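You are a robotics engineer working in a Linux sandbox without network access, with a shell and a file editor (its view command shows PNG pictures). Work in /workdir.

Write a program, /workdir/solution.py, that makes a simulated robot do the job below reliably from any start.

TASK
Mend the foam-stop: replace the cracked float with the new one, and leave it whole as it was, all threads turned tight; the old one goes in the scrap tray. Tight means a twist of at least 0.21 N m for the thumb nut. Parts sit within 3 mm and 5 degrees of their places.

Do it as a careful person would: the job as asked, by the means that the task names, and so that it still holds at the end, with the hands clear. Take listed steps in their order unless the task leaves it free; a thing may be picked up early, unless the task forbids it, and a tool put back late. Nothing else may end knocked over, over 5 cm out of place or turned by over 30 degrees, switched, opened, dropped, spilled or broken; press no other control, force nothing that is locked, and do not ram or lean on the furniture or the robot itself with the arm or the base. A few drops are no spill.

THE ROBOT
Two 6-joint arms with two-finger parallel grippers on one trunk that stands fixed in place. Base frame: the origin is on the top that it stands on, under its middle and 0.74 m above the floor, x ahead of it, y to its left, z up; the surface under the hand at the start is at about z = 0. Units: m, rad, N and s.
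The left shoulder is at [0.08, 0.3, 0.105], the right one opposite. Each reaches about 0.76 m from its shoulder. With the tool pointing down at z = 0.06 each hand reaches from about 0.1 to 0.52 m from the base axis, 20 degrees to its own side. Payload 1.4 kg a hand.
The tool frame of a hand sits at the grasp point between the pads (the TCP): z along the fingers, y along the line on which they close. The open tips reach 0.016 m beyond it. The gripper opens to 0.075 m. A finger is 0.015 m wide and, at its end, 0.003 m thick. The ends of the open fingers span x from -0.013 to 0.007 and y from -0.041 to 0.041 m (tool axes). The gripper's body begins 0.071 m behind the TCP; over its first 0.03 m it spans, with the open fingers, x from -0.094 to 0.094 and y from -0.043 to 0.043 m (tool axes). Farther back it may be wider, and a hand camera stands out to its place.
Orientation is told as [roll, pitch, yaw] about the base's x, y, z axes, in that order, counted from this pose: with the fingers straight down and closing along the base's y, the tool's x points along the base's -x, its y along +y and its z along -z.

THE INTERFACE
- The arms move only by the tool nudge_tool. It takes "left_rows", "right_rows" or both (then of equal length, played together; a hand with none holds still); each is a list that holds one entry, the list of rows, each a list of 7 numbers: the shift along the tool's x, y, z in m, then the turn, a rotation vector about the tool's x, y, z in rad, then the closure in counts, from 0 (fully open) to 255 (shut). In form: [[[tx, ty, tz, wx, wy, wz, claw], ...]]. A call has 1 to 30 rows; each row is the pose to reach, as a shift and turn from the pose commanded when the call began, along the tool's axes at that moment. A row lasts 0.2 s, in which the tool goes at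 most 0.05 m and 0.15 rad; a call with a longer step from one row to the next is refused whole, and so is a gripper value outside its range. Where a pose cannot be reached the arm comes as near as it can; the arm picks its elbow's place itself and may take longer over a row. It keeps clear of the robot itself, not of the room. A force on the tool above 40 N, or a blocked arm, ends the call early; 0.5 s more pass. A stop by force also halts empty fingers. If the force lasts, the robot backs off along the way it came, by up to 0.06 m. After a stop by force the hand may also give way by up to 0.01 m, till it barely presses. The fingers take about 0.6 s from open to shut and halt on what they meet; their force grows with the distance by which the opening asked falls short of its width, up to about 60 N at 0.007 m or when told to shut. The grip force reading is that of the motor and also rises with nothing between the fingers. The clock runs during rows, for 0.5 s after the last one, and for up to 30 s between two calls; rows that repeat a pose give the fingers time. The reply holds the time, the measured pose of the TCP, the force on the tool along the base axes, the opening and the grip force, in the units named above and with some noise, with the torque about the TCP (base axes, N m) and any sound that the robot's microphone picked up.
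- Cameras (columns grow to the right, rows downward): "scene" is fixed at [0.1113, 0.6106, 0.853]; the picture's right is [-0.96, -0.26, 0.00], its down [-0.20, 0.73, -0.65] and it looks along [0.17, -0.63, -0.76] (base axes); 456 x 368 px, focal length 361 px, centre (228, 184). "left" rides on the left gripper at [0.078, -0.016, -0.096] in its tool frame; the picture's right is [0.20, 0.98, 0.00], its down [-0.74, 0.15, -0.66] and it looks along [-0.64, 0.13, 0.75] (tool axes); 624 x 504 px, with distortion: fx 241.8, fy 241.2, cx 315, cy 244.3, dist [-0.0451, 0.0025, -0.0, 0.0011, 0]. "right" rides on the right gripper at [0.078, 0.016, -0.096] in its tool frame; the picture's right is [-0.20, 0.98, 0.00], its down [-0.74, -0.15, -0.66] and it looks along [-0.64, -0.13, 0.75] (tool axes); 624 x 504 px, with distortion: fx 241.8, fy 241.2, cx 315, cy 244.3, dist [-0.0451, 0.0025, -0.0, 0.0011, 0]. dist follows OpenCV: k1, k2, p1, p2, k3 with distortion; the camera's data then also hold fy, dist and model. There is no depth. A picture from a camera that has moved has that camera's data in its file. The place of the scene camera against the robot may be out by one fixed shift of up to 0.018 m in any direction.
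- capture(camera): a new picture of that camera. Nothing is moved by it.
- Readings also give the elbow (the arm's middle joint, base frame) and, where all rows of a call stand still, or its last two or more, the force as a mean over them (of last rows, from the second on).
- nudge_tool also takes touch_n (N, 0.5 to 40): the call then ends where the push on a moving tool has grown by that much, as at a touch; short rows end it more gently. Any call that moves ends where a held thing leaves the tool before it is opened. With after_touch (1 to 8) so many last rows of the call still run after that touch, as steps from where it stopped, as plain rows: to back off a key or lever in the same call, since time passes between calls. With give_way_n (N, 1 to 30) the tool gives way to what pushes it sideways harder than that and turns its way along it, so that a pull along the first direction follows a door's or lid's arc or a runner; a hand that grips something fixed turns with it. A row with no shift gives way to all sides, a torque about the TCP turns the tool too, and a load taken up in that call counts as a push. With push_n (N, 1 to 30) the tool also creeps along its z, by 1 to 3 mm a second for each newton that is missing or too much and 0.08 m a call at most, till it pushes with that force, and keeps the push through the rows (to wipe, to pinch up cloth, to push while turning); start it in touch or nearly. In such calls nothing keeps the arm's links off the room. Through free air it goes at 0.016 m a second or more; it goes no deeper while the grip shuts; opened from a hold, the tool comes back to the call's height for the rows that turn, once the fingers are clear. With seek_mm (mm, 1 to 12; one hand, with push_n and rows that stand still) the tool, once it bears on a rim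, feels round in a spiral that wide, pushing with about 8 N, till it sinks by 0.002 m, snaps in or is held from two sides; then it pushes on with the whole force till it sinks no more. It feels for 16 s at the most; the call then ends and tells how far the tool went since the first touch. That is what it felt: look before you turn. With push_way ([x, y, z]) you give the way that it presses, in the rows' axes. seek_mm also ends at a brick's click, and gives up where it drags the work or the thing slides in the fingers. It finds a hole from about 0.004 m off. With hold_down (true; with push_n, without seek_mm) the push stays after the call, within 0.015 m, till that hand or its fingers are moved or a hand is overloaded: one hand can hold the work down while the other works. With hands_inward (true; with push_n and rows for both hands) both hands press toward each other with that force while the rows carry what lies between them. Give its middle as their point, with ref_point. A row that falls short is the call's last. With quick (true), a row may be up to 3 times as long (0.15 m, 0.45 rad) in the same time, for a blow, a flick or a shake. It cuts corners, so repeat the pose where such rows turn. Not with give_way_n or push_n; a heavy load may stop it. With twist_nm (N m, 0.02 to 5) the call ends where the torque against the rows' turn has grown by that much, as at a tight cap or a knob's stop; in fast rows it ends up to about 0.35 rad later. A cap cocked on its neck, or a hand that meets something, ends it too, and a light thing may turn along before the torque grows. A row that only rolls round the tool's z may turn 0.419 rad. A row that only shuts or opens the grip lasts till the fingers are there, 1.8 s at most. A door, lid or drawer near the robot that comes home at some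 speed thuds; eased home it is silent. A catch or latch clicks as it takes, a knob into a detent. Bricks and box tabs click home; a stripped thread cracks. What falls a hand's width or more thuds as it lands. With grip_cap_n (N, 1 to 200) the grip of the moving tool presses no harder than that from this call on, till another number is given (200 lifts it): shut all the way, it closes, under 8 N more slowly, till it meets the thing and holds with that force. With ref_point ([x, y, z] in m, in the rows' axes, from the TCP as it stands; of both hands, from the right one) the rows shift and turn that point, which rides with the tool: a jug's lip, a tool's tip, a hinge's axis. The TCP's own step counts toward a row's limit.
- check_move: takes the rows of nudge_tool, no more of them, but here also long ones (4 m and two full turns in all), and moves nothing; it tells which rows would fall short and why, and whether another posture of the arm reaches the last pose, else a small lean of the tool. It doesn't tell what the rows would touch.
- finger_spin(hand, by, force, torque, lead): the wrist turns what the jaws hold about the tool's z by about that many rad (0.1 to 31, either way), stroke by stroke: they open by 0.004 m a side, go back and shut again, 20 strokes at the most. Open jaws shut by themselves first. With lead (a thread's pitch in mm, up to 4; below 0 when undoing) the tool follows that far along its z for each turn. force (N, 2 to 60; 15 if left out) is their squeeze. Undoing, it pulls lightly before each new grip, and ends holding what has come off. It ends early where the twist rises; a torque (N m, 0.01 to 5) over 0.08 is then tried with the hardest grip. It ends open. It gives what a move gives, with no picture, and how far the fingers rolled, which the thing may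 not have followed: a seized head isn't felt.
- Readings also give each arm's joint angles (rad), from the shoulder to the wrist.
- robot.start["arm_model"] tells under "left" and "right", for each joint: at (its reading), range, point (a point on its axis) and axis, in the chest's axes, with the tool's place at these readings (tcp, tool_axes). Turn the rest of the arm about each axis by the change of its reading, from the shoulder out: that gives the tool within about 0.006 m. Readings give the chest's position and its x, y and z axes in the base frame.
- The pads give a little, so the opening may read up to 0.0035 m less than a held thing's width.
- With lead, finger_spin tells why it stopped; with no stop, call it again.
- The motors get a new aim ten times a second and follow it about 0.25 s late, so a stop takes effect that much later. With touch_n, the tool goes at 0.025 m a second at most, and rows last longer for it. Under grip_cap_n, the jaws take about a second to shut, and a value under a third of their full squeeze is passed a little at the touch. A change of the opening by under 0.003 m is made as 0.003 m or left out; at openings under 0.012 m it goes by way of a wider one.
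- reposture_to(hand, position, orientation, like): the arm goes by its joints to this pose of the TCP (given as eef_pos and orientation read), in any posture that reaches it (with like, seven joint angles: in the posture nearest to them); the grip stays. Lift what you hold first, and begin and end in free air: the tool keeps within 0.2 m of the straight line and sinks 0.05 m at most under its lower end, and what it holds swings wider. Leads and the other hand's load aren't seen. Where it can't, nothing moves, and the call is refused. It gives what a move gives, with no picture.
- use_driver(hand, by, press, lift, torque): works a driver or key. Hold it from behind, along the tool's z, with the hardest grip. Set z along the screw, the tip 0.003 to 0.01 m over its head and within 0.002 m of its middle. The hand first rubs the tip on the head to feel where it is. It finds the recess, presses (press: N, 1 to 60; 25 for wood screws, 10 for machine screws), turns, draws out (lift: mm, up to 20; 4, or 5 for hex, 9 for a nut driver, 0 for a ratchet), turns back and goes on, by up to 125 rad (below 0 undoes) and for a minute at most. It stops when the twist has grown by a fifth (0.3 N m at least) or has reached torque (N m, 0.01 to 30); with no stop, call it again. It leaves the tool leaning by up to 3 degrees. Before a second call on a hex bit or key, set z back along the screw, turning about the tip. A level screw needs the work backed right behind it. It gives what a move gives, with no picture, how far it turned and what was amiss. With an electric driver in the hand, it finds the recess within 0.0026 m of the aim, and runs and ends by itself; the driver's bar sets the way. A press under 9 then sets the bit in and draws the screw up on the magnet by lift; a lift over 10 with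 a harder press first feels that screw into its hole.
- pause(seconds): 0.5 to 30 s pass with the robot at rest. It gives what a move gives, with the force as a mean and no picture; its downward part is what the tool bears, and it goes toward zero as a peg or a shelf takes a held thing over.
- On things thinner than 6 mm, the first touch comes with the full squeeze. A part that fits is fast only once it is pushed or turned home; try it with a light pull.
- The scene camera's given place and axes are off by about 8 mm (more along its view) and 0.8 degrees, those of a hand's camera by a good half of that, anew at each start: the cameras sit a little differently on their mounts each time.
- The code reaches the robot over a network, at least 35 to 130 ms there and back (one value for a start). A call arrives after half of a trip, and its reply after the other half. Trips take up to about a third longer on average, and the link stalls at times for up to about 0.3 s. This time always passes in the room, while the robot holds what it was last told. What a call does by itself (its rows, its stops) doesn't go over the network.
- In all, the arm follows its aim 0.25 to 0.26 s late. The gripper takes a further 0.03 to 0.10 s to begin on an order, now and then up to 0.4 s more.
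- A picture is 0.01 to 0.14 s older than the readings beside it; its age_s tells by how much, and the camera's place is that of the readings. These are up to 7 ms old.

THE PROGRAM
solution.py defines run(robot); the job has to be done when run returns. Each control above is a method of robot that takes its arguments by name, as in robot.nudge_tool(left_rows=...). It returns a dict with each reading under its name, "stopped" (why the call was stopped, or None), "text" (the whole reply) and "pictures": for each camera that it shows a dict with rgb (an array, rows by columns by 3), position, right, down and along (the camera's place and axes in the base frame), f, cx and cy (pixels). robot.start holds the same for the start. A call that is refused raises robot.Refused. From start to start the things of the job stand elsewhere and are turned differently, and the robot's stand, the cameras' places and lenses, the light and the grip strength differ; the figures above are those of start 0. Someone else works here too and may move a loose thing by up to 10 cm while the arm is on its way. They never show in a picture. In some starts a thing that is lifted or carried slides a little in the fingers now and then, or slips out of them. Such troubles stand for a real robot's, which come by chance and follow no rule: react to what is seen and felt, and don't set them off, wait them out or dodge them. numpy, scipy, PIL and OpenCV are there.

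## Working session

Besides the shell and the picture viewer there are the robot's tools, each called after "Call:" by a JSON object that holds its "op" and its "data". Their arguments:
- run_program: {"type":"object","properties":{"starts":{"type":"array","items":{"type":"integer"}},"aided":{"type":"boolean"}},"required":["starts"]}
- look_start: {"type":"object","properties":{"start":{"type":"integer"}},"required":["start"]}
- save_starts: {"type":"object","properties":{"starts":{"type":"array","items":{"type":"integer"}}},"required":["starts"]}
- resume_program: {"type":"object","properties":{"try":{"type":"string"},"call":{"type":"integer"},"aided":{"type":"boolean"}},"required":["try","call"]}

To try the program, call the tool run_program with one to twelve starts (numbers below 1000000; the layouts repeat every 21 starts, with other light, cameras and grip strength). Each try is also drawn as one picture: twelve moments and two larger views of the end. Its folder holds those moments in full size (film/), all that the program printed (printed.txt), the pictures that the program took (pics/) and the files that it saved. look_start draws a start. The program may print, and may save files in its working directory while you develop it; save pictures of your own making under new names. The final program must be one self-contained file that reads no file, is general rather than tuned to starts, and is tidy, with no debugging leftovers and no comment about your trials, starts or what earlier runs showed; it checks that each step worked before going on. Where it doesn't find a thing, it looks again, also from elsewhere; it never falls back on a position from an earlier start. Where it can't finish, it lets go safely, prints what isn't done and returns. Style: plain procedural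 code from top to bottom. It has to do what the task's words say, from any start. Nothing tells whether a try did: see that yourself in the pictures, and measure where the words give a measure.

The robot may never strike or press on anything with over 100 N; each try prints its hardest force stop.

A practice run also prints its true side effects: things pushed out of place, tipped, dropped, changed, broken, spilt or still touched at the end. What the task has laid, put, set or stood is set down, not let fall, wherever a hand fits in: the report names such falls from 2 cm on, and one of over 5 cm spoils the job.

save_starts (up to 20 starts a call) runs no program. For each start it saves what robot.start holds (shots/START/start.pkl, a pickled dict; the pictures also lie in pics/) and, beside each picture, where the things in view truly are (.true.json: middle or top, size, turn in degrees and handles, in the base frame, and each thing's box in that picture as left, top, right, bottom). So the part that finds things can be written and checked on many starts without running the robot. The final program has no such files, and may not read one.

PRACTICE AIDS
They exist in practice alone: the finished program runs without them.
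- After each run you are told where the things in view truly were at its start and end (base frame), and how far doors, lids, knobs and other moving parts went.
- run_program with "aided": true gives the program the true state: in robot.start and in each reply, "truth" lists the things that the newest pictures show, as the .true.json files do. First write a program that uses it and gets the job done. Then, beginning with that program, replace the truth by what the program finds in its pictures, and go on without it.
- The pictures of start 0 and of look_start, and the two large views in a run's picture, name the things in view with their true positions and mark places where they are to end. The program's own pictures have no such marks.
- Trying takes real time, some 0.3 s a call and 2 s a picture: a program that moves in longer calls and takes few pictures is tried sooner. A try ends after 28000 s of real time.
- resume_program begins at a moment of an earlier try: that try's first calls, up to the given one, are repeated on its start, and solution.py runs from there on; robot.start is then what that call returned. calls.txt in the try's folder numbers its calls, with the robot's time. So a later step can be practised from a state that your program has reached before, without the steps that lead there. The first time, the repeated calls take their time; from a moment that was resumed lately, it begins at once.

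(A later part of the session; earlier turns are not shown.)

View /tmp/sc1.png

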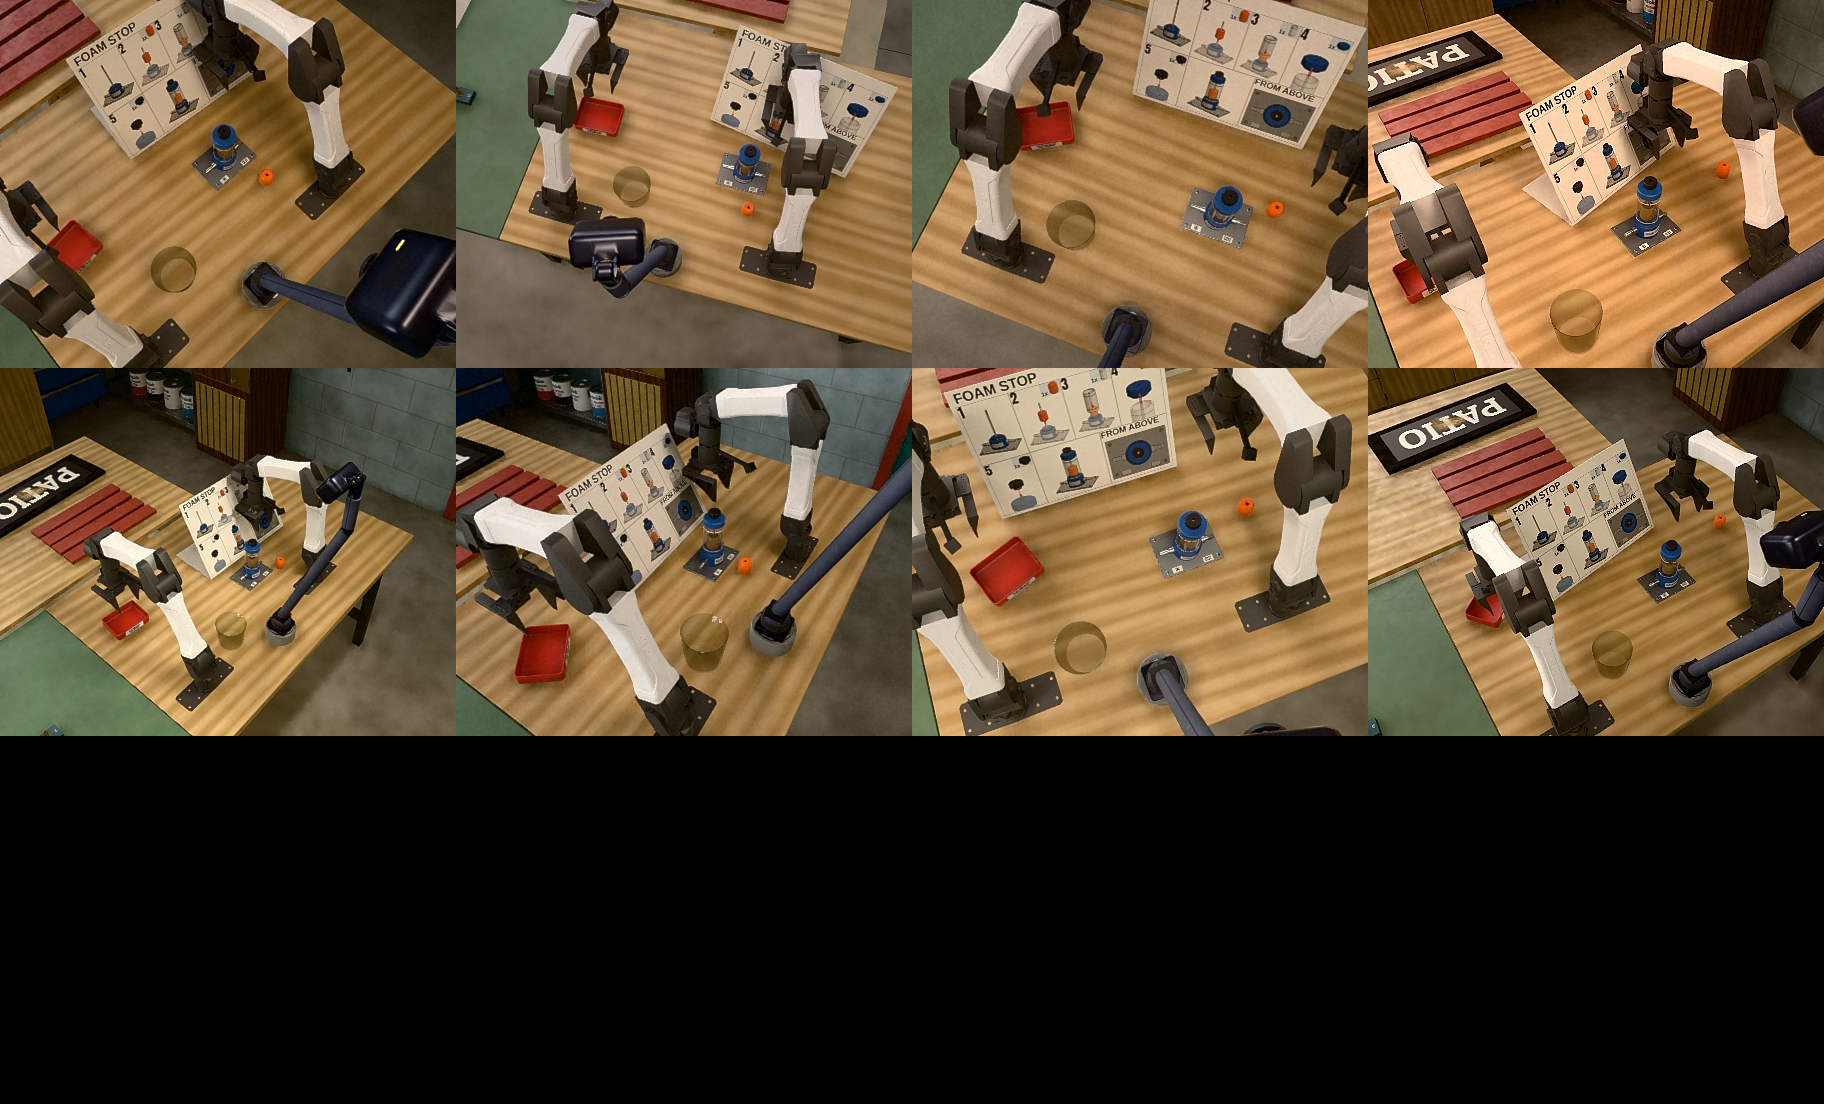

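View /tmp/right0.png

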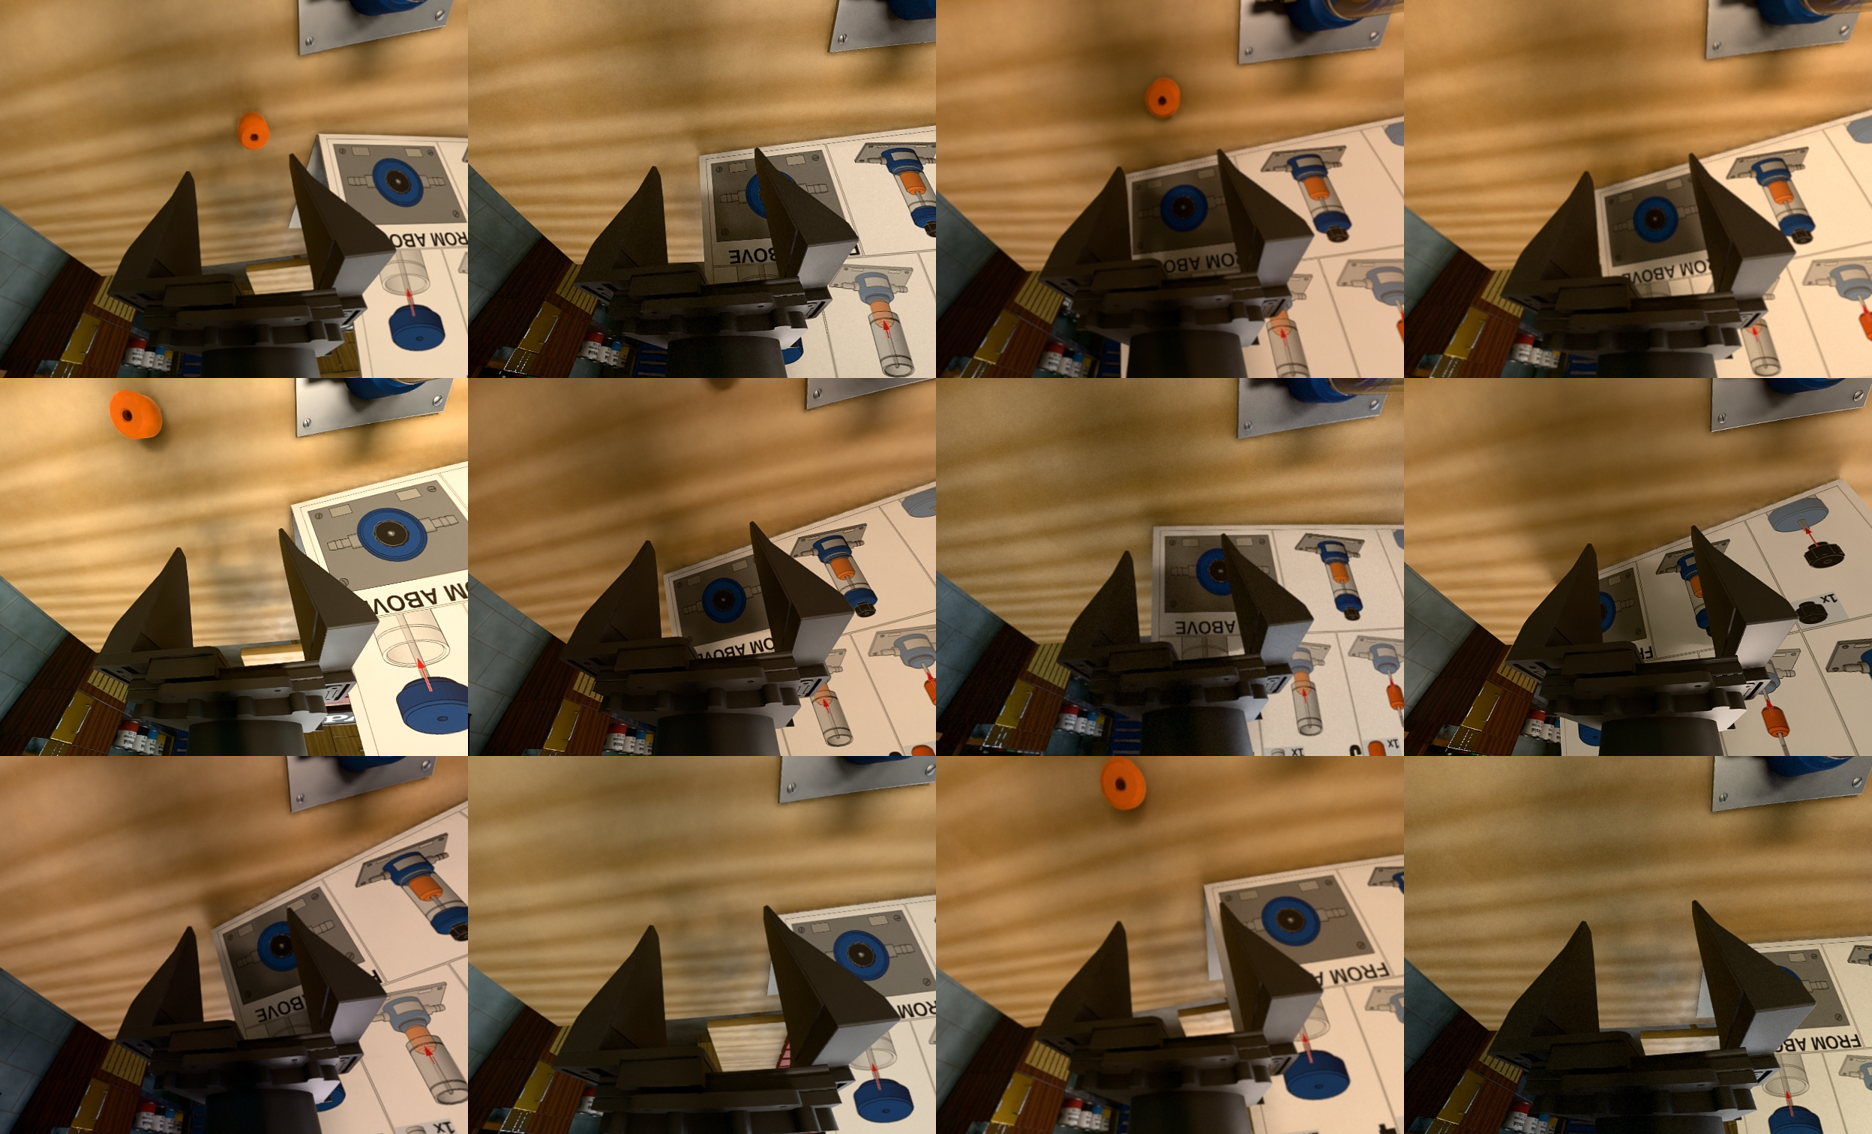

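```bash
mkdir -p /workdir/dev; cd /workdir/dev; cat > kin.py <<'E'
import pickle,numpy as np
from scipy.spatial.transform import Rotation as Rot
from scipy.optimize import least_squares
d0=pickle.load(open('/workdir/shots/0/start.pkl','rb'))
AM=d0['arm_model']; CH=np.array([0,0,0.105])
R0=np.diag([-1.,1,-1])
def fk(h,q,am=AM,pts=False):
    m=am[h]; R=np.eye(3); t=np.zeros(3); P=[]
    for i in range(7):
        a=np.array(m['axis'][i]); p=np.array(m['point'][i])
        P.append(R@p+t+CH)
        if not a.any(): continue
        Ri=Rot.from_rotvec(a/np.linalg.norm(a)*(q[i]-m['at'][i])).as_matrix()
        t=t+R@(p-Ri@p); R=R@Ri
    T=np.array(m['tool_axes']).T
    if pts: return R@np.array(m['tcp'])+t+CH, R@T, P
    return R@np.array(m['tcp'])+t+CH, R@T
def ik(h,p,R,q0=None,w=0.1):
    m=AM[h]; idx=[0,1,3,4,5,6]
    lo=np.array(m['range'])[idx,0]; hi=np.array(m['range'])[idx,1]
    x0=np.array(m['at'] if q0 is None else q0)[idx]
    def f(x):
        q=np.zeros(7); q[idx]=x
        pp,RR=fk(h,q)
        return np.r_[pp-p,w*Rot.from_matrix(RR@R.T).as_rotvec()]
    r=least_squares(f,np.clip(x0,lo+1e-4,hi-1e-4),bounds=(lo,hi))
    q=np.zeros(7); q[idx]=r.x
    return q,np.linalg.norm(r.fun[:3]),np.linalg.norm(r.fun[3:])/w
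def ori(az,tilt,roll=0):
    return Rot.from_euler('z',az).as_matrix()@Rot.from_euler('y',-tilt).as_matrix()@R0@Rot.from_euler('z',roll).as_matrix()
if __name__=='__main__':
    print(AM['right']['tool_axes'], d0['right_orientation'])
    print(Rot.from_euler('xyz',d0['right_orientation']).as_matrix()@R0)
    for h,sy in [('right',-.3),('left',.3)]:
      for xy in [(0.295,-0.152),(0.295,-0.102),(0.245,-0.152)]:
        az=np.arctan2(xy[1]-sy,xy[0]-0.06)
        print(h,xy,'az',np.degrees(az).round(),'r',np.hypot(xy[1]-sy,xy[0]-0.06).round(3))
        for tilt in [0,3,6,10,20,30,45,60,90]:
            ok=[z for z in np.arange(0.0,0.36,0.005) if max(ik(h,np.r_[xy,z],ori(az,np.radians(tilt)))[1:])<5e-4]
            print('   tilt',tilt,(round(min(ok),3),round(max(ok),3)) if ok else None)
E
time python3 kin.py
```

```text
[[-0.9994, -0.0006, 0.0356], [-0.0004, 1.0, 0.0055], [-0.0356, 0.0055, -0.9994]] [0.005, 0.035, 0.0]
[[-9.99387563e-01  1.74963544e-04 -3.49924172e-02]
 [ 1.35525272e-20  9.99987500e-01  4.99997917e-03]
 [ 3.49928546e-02  4.99691699e-03 -9.99375070e-01]]
right (0.295, -0.152) az 32.0 r 0.278
   tilt 0 (np.float64(0.0), np.float64(0.17))
   tilt 3 (np.float64(0.0), np.float64(0.185))
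   tilt 6 (np.float64(0.0), np.float64(0.195))
   tilt 10 (np.float64(0.0), np.float64(0.215))
   tilt 20 (np.float64(0.0), np.float64(0.26))
   tilt 30 (np.float64(0.0), np.float64(0.305))
   tilt 45 (np.float64(0.0), np.float64(0.355))
   tilt 60 (np.float64(0.0), np.float64(0.355))
   tilt 90 (np.float64(0.145), np.float64(0.355))
right (0.295, -0.102) az 40.0 r 0.307
   tilt 0 (np.float64(0.0), np.float64(0.165))
   tilt 3 (np.float64(0.0), np.float64(0.18))
   tilt 6 (np.float64(0.0), np.float64(0.19))
   tilt 10 (np.float64(0.0), np.float64(0.21))
   tilt 20 (np.float64(0.0), np.float64(0.255))
   tilt 30 (np.float64(0.0), np.float64(0.305))
   tilt 45 (np.float64(0.0), np.float64(0.355))
   tilt 60 (np.float64(0.0), np.float64(0.355))
   tilt 90 (np.float64(0.135), np.float64(0.355))
right (0.245, -0.152) az 39.0 r 0.237
   tilt 0 (np.float64(0.0), np.float64(0.175))
   tilt 3 (np.float64(0.0), np.float64(0.19))
   tilt 6 (np.float64(0.0), np.float64(0.2))
   tilt 10 (np.float64(0.0), np.float64(0.215))
   tilt 20 (np.float64(0.0), np.float64(0.255))
   tilt 30 (np.float64(0.0), np.float64(0.3))
   tilt 45 (np.float64(0.0), np.float64(0.355))
   tilt 60 (np.float64(0.03), np.float64(0.355))
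   tilt 90 (np.float64(0.15), np.float64(0.355))
left (0.295, -0.152) az -63.0 r 0.509
   tilt 0 None
   tilt 3 None
   tilt 6 None
   tilt 10 (np.float64(0.0), np.float64(0.02))
   tilt 20 (np.float64(0.0), np.float64(0.115))
   tilt 30 (np.float64(0.0), np.float64(0.19))
   tilt 45 (np.float64(0.0), np.float64(0.28))
   tilt 60 (np.float64(0.0), np.float64(0.355))
   tilt 90 (np.float64(0.015), np.float64(0.355))
left (0.295, -0.102) az -60.0 r 0.466
   tilt 0 (np.float64(0.0), np.float64(0.02))
   tilt 3 (np.float64(0.0), np.float64(0.05))
   tilt 6 (np.float64(0.0), np.float64(0.075))
   tilt 10 (np.float64(0.0), np.float64(0.11))
   tilt 20 (np.float64(0.0), np.float64(0.18))
   tilt 30 (np.float64(0.0), np.float64(0.24))
   tilt 45 (np.float64(0.0), np.float64(0.315))
   tilt 60 (np.float64(0.0), np.float64(0.355))
   tilt 90 (np.float64(0.045), np.float64(0.355))
left (0.245, -0.152) az -68.0 r 0.488
   tilt 0 None
   tilt 3 None
   tilt 6 (np.float64(0.0), np.float64(0.03))
   tilt 10 (np.float64(0.0), np.float64(0.07))
   tilt 20 (np.float64(0.0), np.float64(0.15))
   tilt 30 (np.float64(0.0), np.float64(0.215))
   tilt 45 (np.float64(0.0), np.float64(0.3))
   tilt 60 (np.float64(0.0), np.float64(0.355))
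   tilt 90 (np.float64(0.03), np.float64(0.355))
real	1m10.492s
user	1m8.924s
sys	0m0.209s
```

```bash
cd /workdir; cat > solution.py <<'E'
import numpy as np, pickle
from scipy.spatial.transform import Rotation as Rot
R0=np.diag([-1.,1,-1])
def ori(az,tilt,roll=0):
    return Rot.from_euler('z',az).as_matrix()@Rot.from_euler('y',-tilt).as_matrix()@R0@Rot.from_euler('z',roll).as_matrix()
def pose(r,h):
    return np.array(r[h+'_eef_pos']),Rot.from_euler('xyz',r[h+'_orientation']).as_matrix()@R0
def run(robot):
    S={'r':robot.start}; log=[]
    print(robot.start.keys(), robot.start.get('truth'))
    print([m for m in dir(robot) if not m.startswith('_')])
    def go(h,p,R,claw=0,**k):
        p0,Rc=pose(S['r'],h)
        d=Rc.T@(np.array(p)-p0); w=Rot.from_matrix(Rc.T@R).as_rotvec()
        n=int(max(2,np.ceil(np.linalg.norm(d)/0.025),np.ceil(np.linalg.norm(w)/0.1)))
        rows=[[*(d*i/n),*(w*i/n),claw] for i in range(1,n+1)]
        r=robot.nudge_tool(**{h+'_rows':[rows]},**k); S['r']=r
        p1,R1=pose(r,h)
        print(h,'err',np.round((p1-p)*1000,1),np.round(np.degrees(Rot.from_matrix(R1@R.T).as_rotvec()),2),r['stopped'],list(r['pictures']),r[h+'_force'],r['t'])
        return r
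    def cap(c):
        r=robot.capture(camera=c); log.append((c,S['r'],r)); return r
    F=np.array([0.295,-0.152]); az=np.arctan2(F[1]+.3,F[0]-.06); u=np.array([np.cos(az),np.sin(az)])
    r=go('right',[0.33,-0.3,0.2],ori(0,0.5)); print(r['text']); print(r.keys())
    r=cap('right'); print(r['text']); print(r.keys()); print({k:v for k,v in r['pictures']['right'].items() if k!='rgb'})
    for p,t in [(np.r_[F,0.23],45),(np.r_[F,0.19],45),(np.r_[F,0.19],20),(np.r_[F,0.19],6),(np.r_[F,0.2],45),(np.r_[F-0.06*u,0.2],45),(np.r_[F-0.06*u,0.12],45),(np.r_[F-0.06*u,0.07],45)]:
        for k in range(3): go('right',p,ori(az,np.radians(t)))
        cap('right')
    azl=np.arctan2(F[1]-.3,F[0]-.06); ul=np.array([np.cos(azl),np.sin(azl)])
    go('left',[0.35,0.28,0.2],ori(0,0.5))
    go('left',[0.33,0.1,0.2],ori(-0.6,0.8))
    for p,t in [(np.r_[F-0.1*ul,0.18],45),(np.r_[F-0.07*ul,0.12],45)]:
        for k in range(3): go('left',p,ori(azl,np.radians(t)))
        cap('left')
    cap('scene')
    pickle.dump(log,open('log.pkl','wb'))
E
```

```text
(no output)
```

Call:
{"op": "run_program", "data": {"starts": [0], "aided": true}}

```text
start 0: the program ran to its end; ended at 41 s after 45 calls; force stops 0; side effects: none; picture: runs/002_start0/film.png
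truly, at the start (base frame, m): new float middle [0.405, -0.279, 0.02], turned 111.0 degrees; clear chamber middle [0.295, -0.152, 0.087], turned -90.0 degrees; chamber cover middle [0.295, -0.152, 0.136], turned -90.0 degrees; thumb nut middle [0.295, -0.152, 0.158], turned -90.0 degrees; cracked float middle [0.295, -0.152, 0.07], turned -90.0 degrees; scrap tray top [0.457, 0.327, 0.004], turned -115.0 degrees; scrap tray middle [0.457, 0.327, 0.015], turned -115.0 degrees; cup of pale blue paint middle [0.155, 0.128, 0.045], turned -78.0 degrees; leaflet middle [0.575, -0.016, 0.133], turned -103.0 degrees
truly, at the end (base frame, m): new float middle [0.405, -0.279, 0.02], turned 111.0 degrees; clear chamber middle [0.295, -0.152, 0.087], turned -90.0 degrees; chamber cover middle [0.295, -0.152, 0.136], turned -90.0 degrees; thumb nut middle [0.295, -0.152, 0.158], turned -90.0 degrees; cracked float middle [0.295, -0.152, 0.07], turned -90.0 degrees; scrap tray top [0.457, 0.327, 0.004], turned -115.0 degrees; cup of pale blue paint middle [0.155, 0.128, 0.045], turned -78.0 degrees; leaflet middle [0.575, -0.016, 0.133], turned -103.0 degrees
  0.0025, -0.    ,  0.0011,  0.    ]), 'model': 'radial', 'age_s': 0.023}
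right err [ 0.4 -1.2 -0.4] [ 0.28  0.4  -0.24] None [] [-0.1, -0.5, -1.3] 3.9
right err [-0.7  0.7 -0.2] [-0.29 -0.3   0.28] None [] [0.4, 0.7, 0.1] 4.8
right err [ 0.   0.2 -0.5] [-0.32 -0.18  0.09] None [] [0.2, -0.5, 0.3] 5.8
right err [0.5 0.1 0.9] [ 0.27  0.26 -0.27] None [] [0.1, 1.4, 0.9] 6.9
right err [ 0.3 -0.4 -0.5] [ 0.15 -0.01  0.01] None [] [0.1, -0.6, 0.6] 7.9
right err [-0.6  0.2 -0.7] [0.06 0.06 0.19] None [] [0.1, -0.6, -0.1] 8.9
right err [ 0.2 -0.8  0.4] [-0.08 -0.38 -0.22] None [] [-1.8, -1.3, -0.7] 10.5
right err [0.  0.2 0.3] [-0.25 -0.01 -0.02] None [] [-1.1, -0.7, -1.6] 11.5
right err [0.7 0.4 0.6] [-0.    0.   -0.12] None [] [0.4, -0.3, 0.8] 12.5
right err [-1.7  0.  -0.4] [ 0.26 -0.19  0.3 ] None [] [-1.7, -0.7, -1.4] 13.7
right err [0.7 0.4 0.2] [0.15 0.08 0.02] None [] [-1.0, 0.2, -0.8] 14.7
right err [0.9 0.  0.3] [ 0.15  0.08 -0.1 ] None [] [-0.3, -1.3, 0.3] 15.7
right err [-0.1  0.3  1. ] [-0.34  0.15 -0.03] None [] [0.4, -0.1, 1.3] 17.8
right err [-0.5 -0.3 -1.4] [-0.01  0.02 -0.12] None [] [0.0, 1.2, 0.8] 18.9
right err [-0.4 -0.2 -1.6] [-0.04  0.07 -0.  ] None [] [-0.2, 0.6, 1.3] 19.8
right err [2.3 0.8 3. ] [ 0.2  -0.32 -0.  ] None [] [0.8, 0.2, 0.7] 21.1
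right err [-0.4 -0.6 -0.2] [0.13 0.11 0.05] None [] [0.4, 0.7, 0.4] 22.1
right err [-0.3  0.2 -0.7] [0.09 0.15 0.16] None [] [0.4, -0.5, 0.0] 23.1
right err [-1.  -1.1  0.9] [-0.47  0.07 -0.08] None [] [-0.3, 0.5, 0.7] 24.6
right err [0.5 0.3 0.3] [-0.05 -0.14 -0.01] None [] [-0.7, -0.9, 0.2] 25.6
right err [ 0.3  0.2 -0.2] [-0.08 -0.02 -0.08] None [] [0.8, -0.6, -0.6] 26.6
right err [-0.1  0.1 39.2] [-0.03  0.21 -0.09] None [] [-0.6, -1.0, -0.1] 27.4
right err [-0.2  0.3 39.2] [-0.03  0.21 -0.09] None [] [0.0, 0.3, 1.0] 28.2
right err [-0.2  0.3 39.1] [-0.03  0.21 -0.09] None [] [-0.7, 0.4, -0.1] 29.0
left err [0.8 0.2 0.6] [-0.1   0.23  0.17] None [] [-0.8, -0.1, -0.7] 30.9
left err [-1.9  0.9  1.5] [-0.23 -0.33 -0.11] None [] [0.2, 0.6, -0.1] 33.0
left err [ 1.3  1.9 -4.3] [0.64 0.43 0.46] None [] [-0.4, 1.0, -0.8] 35.2
left err [-0.2 -1.8 -1.9] [ 0.11 -0.04 -0.19] None [] [-0.3, -1.1, -0.3] 36.2
left err [-0.2 -1.3  0.2] [-0.15 -0.17 -0.3 ] None [] [-0.4, 1.2, -0.2] 37.2
left err [-1.1  1.1  7.7] [-0.6  -0.4  -0.07] None [] [0.8, 0.3, 1.5] 38.5
left err [-0.4 -0.3  5.5] [-0.56 -0.25  0.09] None [] [-0.3, 2.9, 1.9] 39.4
left err [ 0.4 -2.9  3.1] [-1.19  0.1  -0.46] None [] [-1.4, 4.9, 1.8] 40.4
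```

```bash
cd /workdir; ls runs/002_start0 runs/002_start0/pics; head -c 4500 runs/002_start0/printed.txt; head -8 runs/002_start0/calls.txt | cut -c1-200
cat > dev/mont.py <<'E'
import sys,glob
from PIL import Image,ImageDraw
# usage: mont.py out cols scale files...
out,cols,sc=sys.argv[1],int(sys.argv[2]),float(sys.argv[3]); fs=sys.argv[4:]
ims=[Image.open(f).convert('RGB') for f in fs]
w=int(max(i.size[0] for i in ims)*sc); h=int(max(i.size[1] for i in ims)*sc)
W=Image.new('RGB',(w*cols,h*((len(ims)+cols-1)//cols)))
for k,(f,im) in enumerate(zip(fs,ims)):
    im=im.resize((int(im.size[0]*sc),int(im.size[1]*sc)),Image.LANCZOS); ImageDraw.Draw(im).text((3,3),f.split('/')[-1],fill=(0,255,0)); W.paste(im,((k%cols)*w,(k//cols)*h))
W.save(out)
E
python3 dev/mont.py /tmp/m.png 3 0.9 $(ls runs/002_start0/pics/*right.png runs/002_start0/pics/*left.png | grep -v 000_)
```

```text
runs/002_start0:
calls.txt
film
film.png
log.pkl
pics
printed.txt
solution.py

runs/002_start0/pics:
000_left.json
000_left.png
000_right.json
000_right.png
000_scene.json
000_scene.png
002_right.json
002_right.png
007_right.json
007_right.png
011_right.json
011_right.png
016_right.json
016_right.png
020_right.json
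020_right.png
025_right.json
025_right.png
030_right.json
030_right.png
034_right.json
034_right.png
039_right.json
039_right.png
046_left.json
046_left.png
051_left.json
051_left.png
052_scene.json
052_scene.png
dict_keys(['stopped', 'text', 't', 'left_eef_pos', 'left_orientation', 'left_force', 'left_moment', 'left_opening', 'left_grasp_force', 'left_joint angles', 'left_elbow', 'right_eef_pos', 'right_orientation', 'right_force', 'right_moment', 'right_opening', 'right_grasp_force', 'right_joint angles', 'right_elbow', 'chest position', 'chest axes', 'truth', 'pictures', 'arm_model']) [{'name': 'new float', 'centre': [0.405, -0.279, 0.02], 'size': [0.033, 0.033, 0.04], 'yaw': 111.0, 'tilt': 0, 'foot_top_z': [0.0, 0.04]}, {'name': 'clear chamber', 'centre': [0.295, -0.152, 0.087], 'size': [0.053, 0.053, 0.09], 'yaw': -90.0, 'tilt': 0, 'foot_top_z': [0.042, 0.132]}, {'name': 'chamber cover', 'centre': [0.295, -0.152, 0.136], 'size': [0.056, 0.056, 0.023], 'yaw': -90.0, 'tilt': 0, 'foot_top_z': [0.125, 0.148]}, {'name': 'thumb nut', 'centre': [0.295, -0.152, 0.158], 'size': [0.032, 0.032, 0.02], 'yaw': -90.0, 'tilt': 0, 'foot_top_z': [0.148, 0.168]}, {'name': 'cracked float', 'centre': [0.295, -0.152, 0.07], 'size': [0.033, 0.033, 0.04], 'yaw': -90.0, 'tilt': 0, 'foot_top_z': [0.05, 0.09]}, {'name': 'scrap tray', 'top': [0.457, 0.327, 0.004], 'size': [0.124, 0.094], 'yaw': -115.0}, {'name': 'scrap tray', 'centre': [0.457, 0.327, 0.015], 'size': [0.13, 0.1, 0.03], 'yaw': -115.0, 'tilt': 0, 'foot_top_z': [0.0, 0.03]}, {'name': 'cup of pale blue paint', 'centre': [0.155, 0.128, 0.045], 'size': [0.1, 0.1, 0.09], 'yaw': -78.0, 'tilt': 0, 'foot_top_z': [0.0, 0.09]}, {'name': 'leaflet', 'centre': [0.575, -0.016, 0.133], 'size': [0.42, 0.193, 0.265], 'yaw': -103.0, 'tilt': 0, 'foot_top_z':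 [0.0, 0.265]}]
['Refused', 'start']
right err [-0.2  0.5  0.3] [-0.    0.06  0.11] None [] [0.3, 0.0, -0.1] 1.8
t: 1.8
left_eef_pos: [0.3961, 0.2969, 0.1104]
left_orientation: [-0.003, 0.028, 0.0]
left_force: [0.0, 0.3, -0.8]
left_moment: [0.02, -0.04, 0.03]
left_opening: 0.075
left_grasp_force: 0.1
left_joint angles: [0.007, 0.45, 0.0, 1.335, 1.386, 1.567, 0.007]
left_elbow: [0.195, 0.2992, 0.3428]
right_eef_pos: [0.3298, -0.2995, 0.2003]
right_orientation: [0.0, -0.499, 0.002]
right_force: [0.3, 0.0, -0.1]
right_moment: [0.01, 0.01, -0.04]
right_opening: 0.075
right_grasp_force: 0.1
right_joint angles: [0.002, -0.262, 0.0, 1.782, 1.122, 1.571, 0.0]
right_elbow: [0.012, -0.3001, 0.3599]
right joints allow a turn about the tool's z of: [2.094, -2.094]
chest position: [-0.0001, -0.0, 0.105]
chest axes: [[1.0, 0.0, 0.0], [0.0, 1.0, 0.0], [0.0, 0.0, 1.0]]
dict_keys(['stopped', 'text', 't', 'left_eef_pos', 'left_orientation', 'left_force', 'left_moment', 'left_opening', 'left_grasp_force', 'left_joint angles', 'left_elbow', 'right_eef_pos', 'right_orientation', 'right_force', 'right_moment', 'right_opening', 'right_grasp_force', 'right_joint angles', 'right_elbow', "right joints allow a turn about the tool's z of", 'chest position', 'chest axes', 'truth', 'pictures'])
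taken
dict_keys(['stopped', 'text', 'taken', 'truth', 'pictures'])
{'position': array([ 0.2149, -0.2839,  0.247 ]), 'right': array([0.1782, 0.9792, 0.0965]), 'down': array([ 0.3341, -0.1525,  0.9302]), 'along': array([ 0.9256, -0.1335, -0.3543]), 'f': 241.8, 'cx': 315.0, 'cy': 244.3, 'fy': 241.2, 'dist': array([-0.0451,  0.0025, -0.    ,  0.0011,  0.    ]), 'model': 'radial', 'age_s': 0.023}
right err [ 0.4 -1.2 -0.4] [ 0.28  0.4  -0.24] None [] [-0.1, -0.5, -1.3] 3.9
right err [-0.7  0.7 -0.2] [-0.29 -0.3   0.28] None [] [0.4, 0.7, 0.1] 4.8
right err [ 0.   0.2 -0.5] [-0.32 -0.18  0.09] None [] [0.2, -0.5, 0.3] 5.8
right err [0.5 0.1 0.9] [ 0.27  0.26 -0.27] None [] [0.1, 1.4, 0.9] 6.9
right err [ 0.3 -0.4 -0.5] [ 0.15 -0.01  0.01] None [] [0.1, -0.6, 0.6] 7.9
right err [-0.6  0.2 -0.7] [0.06 0.06 0.19] None [] [0.1, -0.6, -0.1] 8.9
right err [ 0.2 -0.8  0.4] [-0.08 -0.38 -0.22] None [] [-1.8, -1.3, -0.7] 10.5
right err [0.  0.2 0.3] [-0.25 -0.01 -0.02] None [] [-1.1, -0.7, -1.6] 11.5
right err [0.7 0.4 0.6] [-0.    0.   -0.12] None [] [0.4, -0.3, 0.8] 12.5
right err [-1.7  0.  -0.4] [ 0.26 -0.19  0.3 ] None [] [-1.7, -0.7, -1.4] 13.7
right err [0.7 0.4 0.2] [0.15 0.08 0.02] None [] [-1.0, 0.2, -0.8] 14.7
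right err [0.9 0.  0.3] [ 0.15  0.08 -0.1 ] None [] [-0.3, -1.3, 0.3] 15.7
right err [-0.1  0.3  1. ] [-0.34  0.15 -0.03] None [] [0.4, -0.1, 1.3] 17.8
right err [-0.5 -0.3 -1.4] [-0.01  0.02 -0.12] None [] [0.0, 1.2, 0.8] 18.9
right err [-0.4 -0.2 -1.6] [-0.04  0.07 -0.  ] None [] [-0.2, 0.6, 1.3] 19.8
right err [2.3 0.8 3. ] [ 0.2  -0.32 -0.  ] None [] [0.8, 0.2, 0.7] 21.1
right err [1 1.8 s nudge_tool
2 1.9 s capture
3 3.9 s nudge_tool
4 4.8 s nudge_tool
5 5.8 s nudge_tool
6 5.9 s capture
7 6.9 s nudge_tool
8 7.9 s nudge_tool
```

View /tmp/m.png

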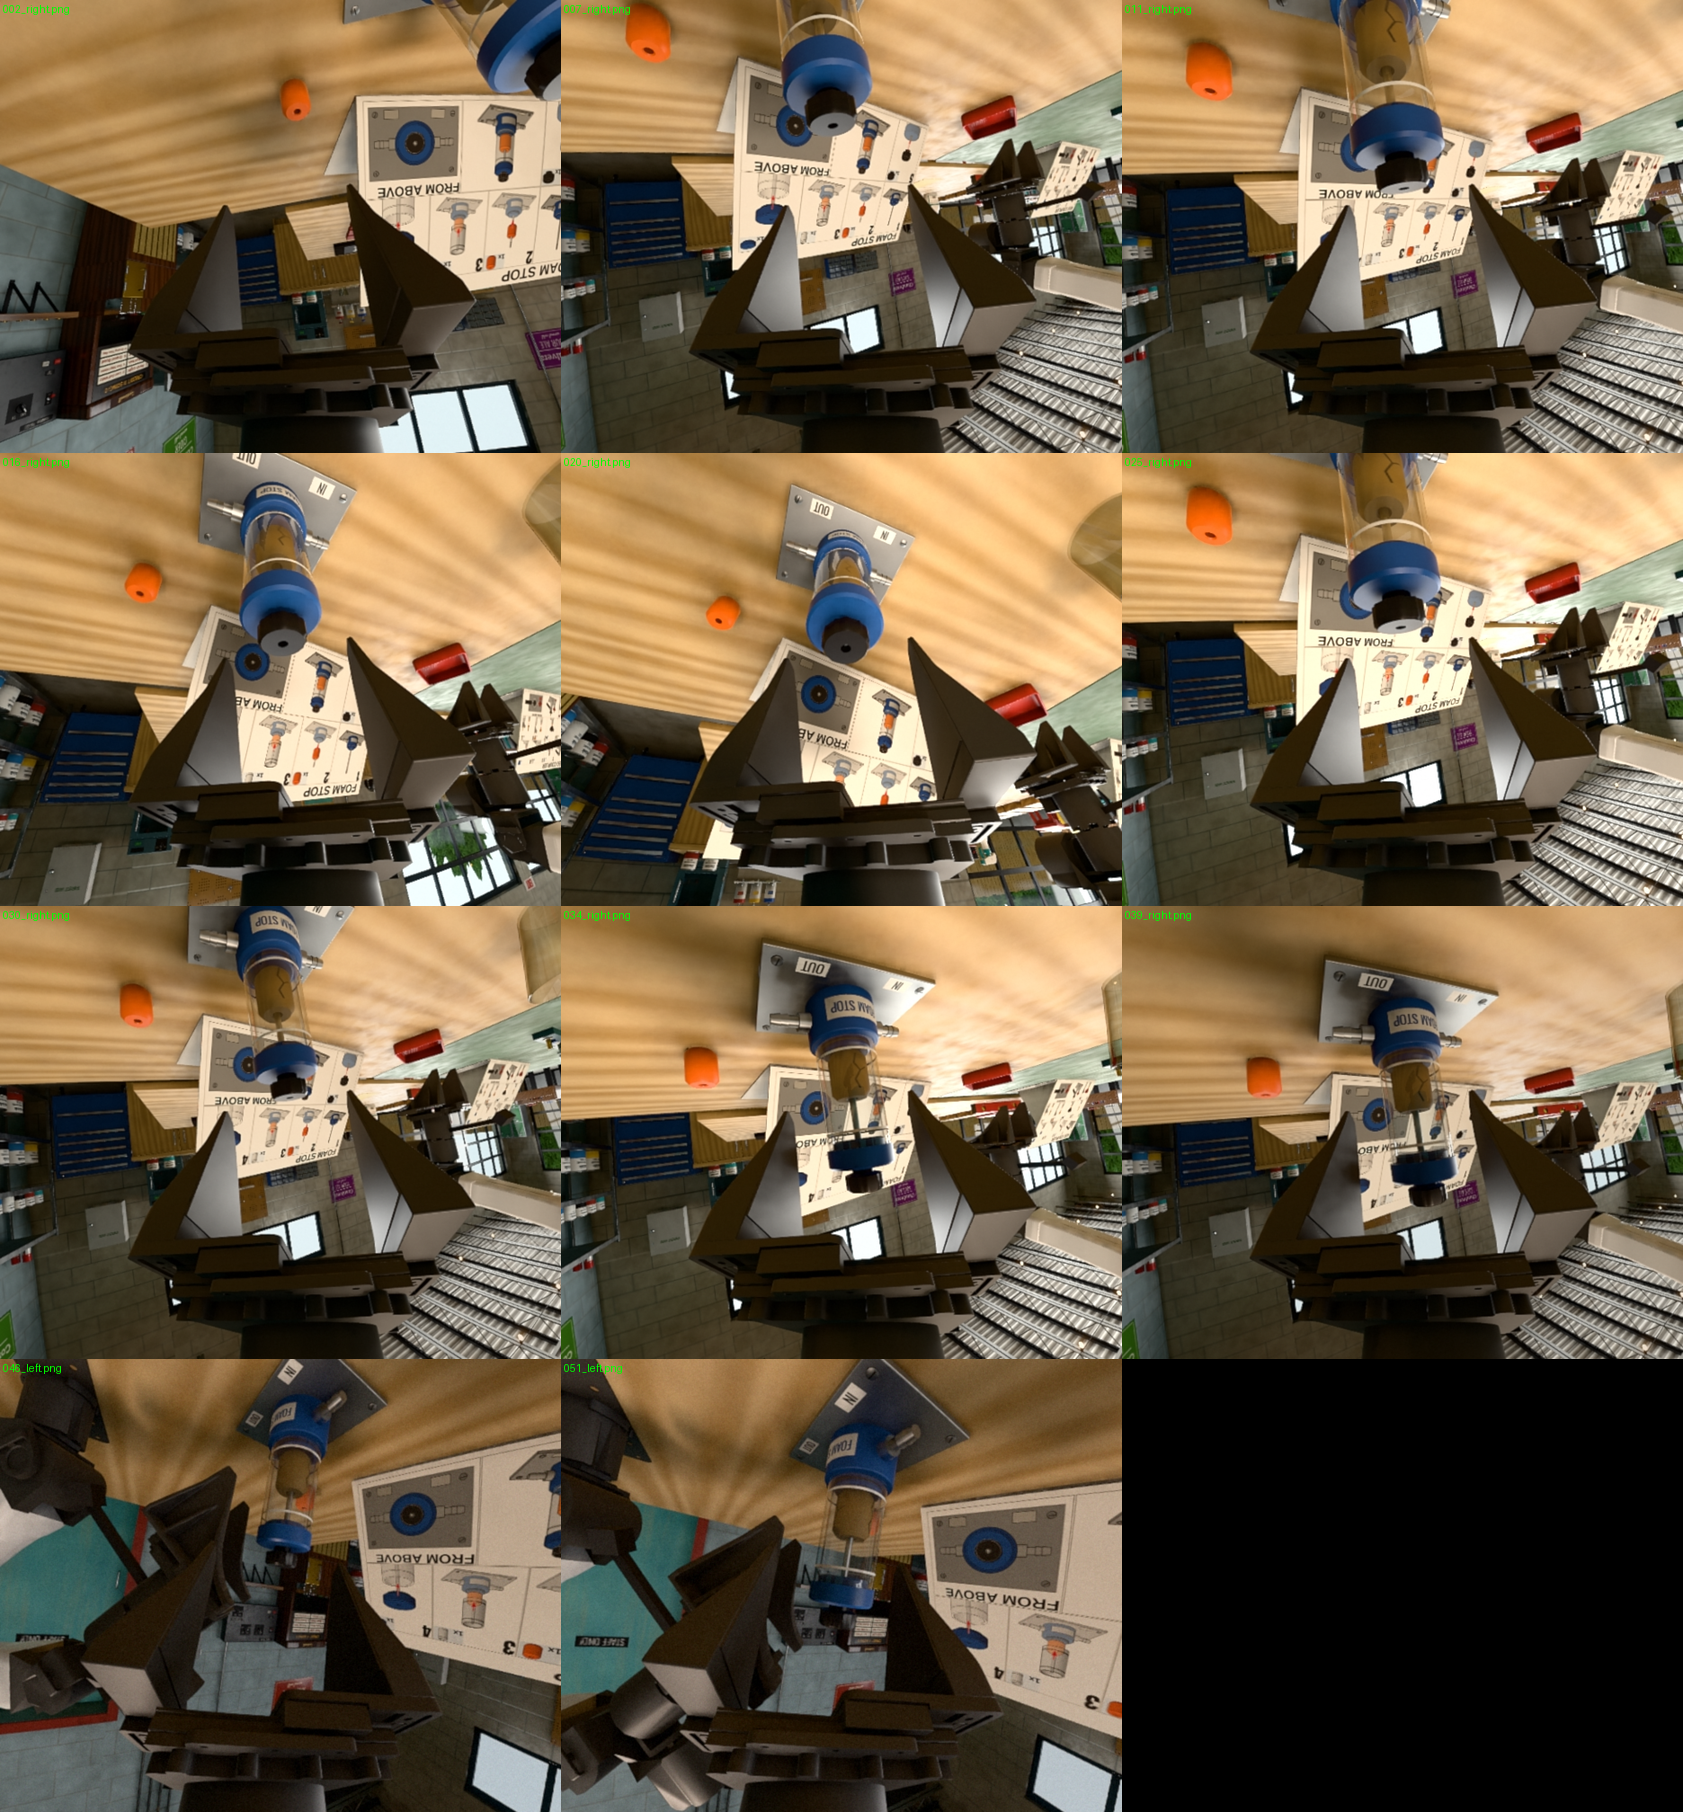

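```bash
cd /workdir; cat > dev/crop.py <<'E'
import sys
from PIL import Image
# usage: crop.py out scale file:x0,y0,x1,y1 ...   (turned upright)
out,sc=sys.argv[1],float(sys.argv[2]); ims=[]
for a in sys.argv[3:]:
    f,b=a.split(':'); b=[int(v) for v in b.split(',')]
    im=Image.open(f).convert('RGB').crop(b); im=im.resize((int(im.size[0]*sc),int(im.size[1]*sc)),Image.BICUBIC)
    if 'scene' not in f and 'film' not in f: im=im.rotate(180)
    ims.append(im)
W=Image.new('RGB',(sum(i.size[0] for i in ims),max(i.size[1] for i in ims))); x=0
for i in ims: W.paste(i,(x,0)); x+=i.size[0]
W.save(out)
E
P=runs/002_start0/pics; python3 dev/crop.py /tmp/m.png 3.5 $P/011_right.png:230,0,380,230 $P/016_right.png:215,0,400,240 $P/039_right.png:215,50,425,345
```

```text
(no output)
```

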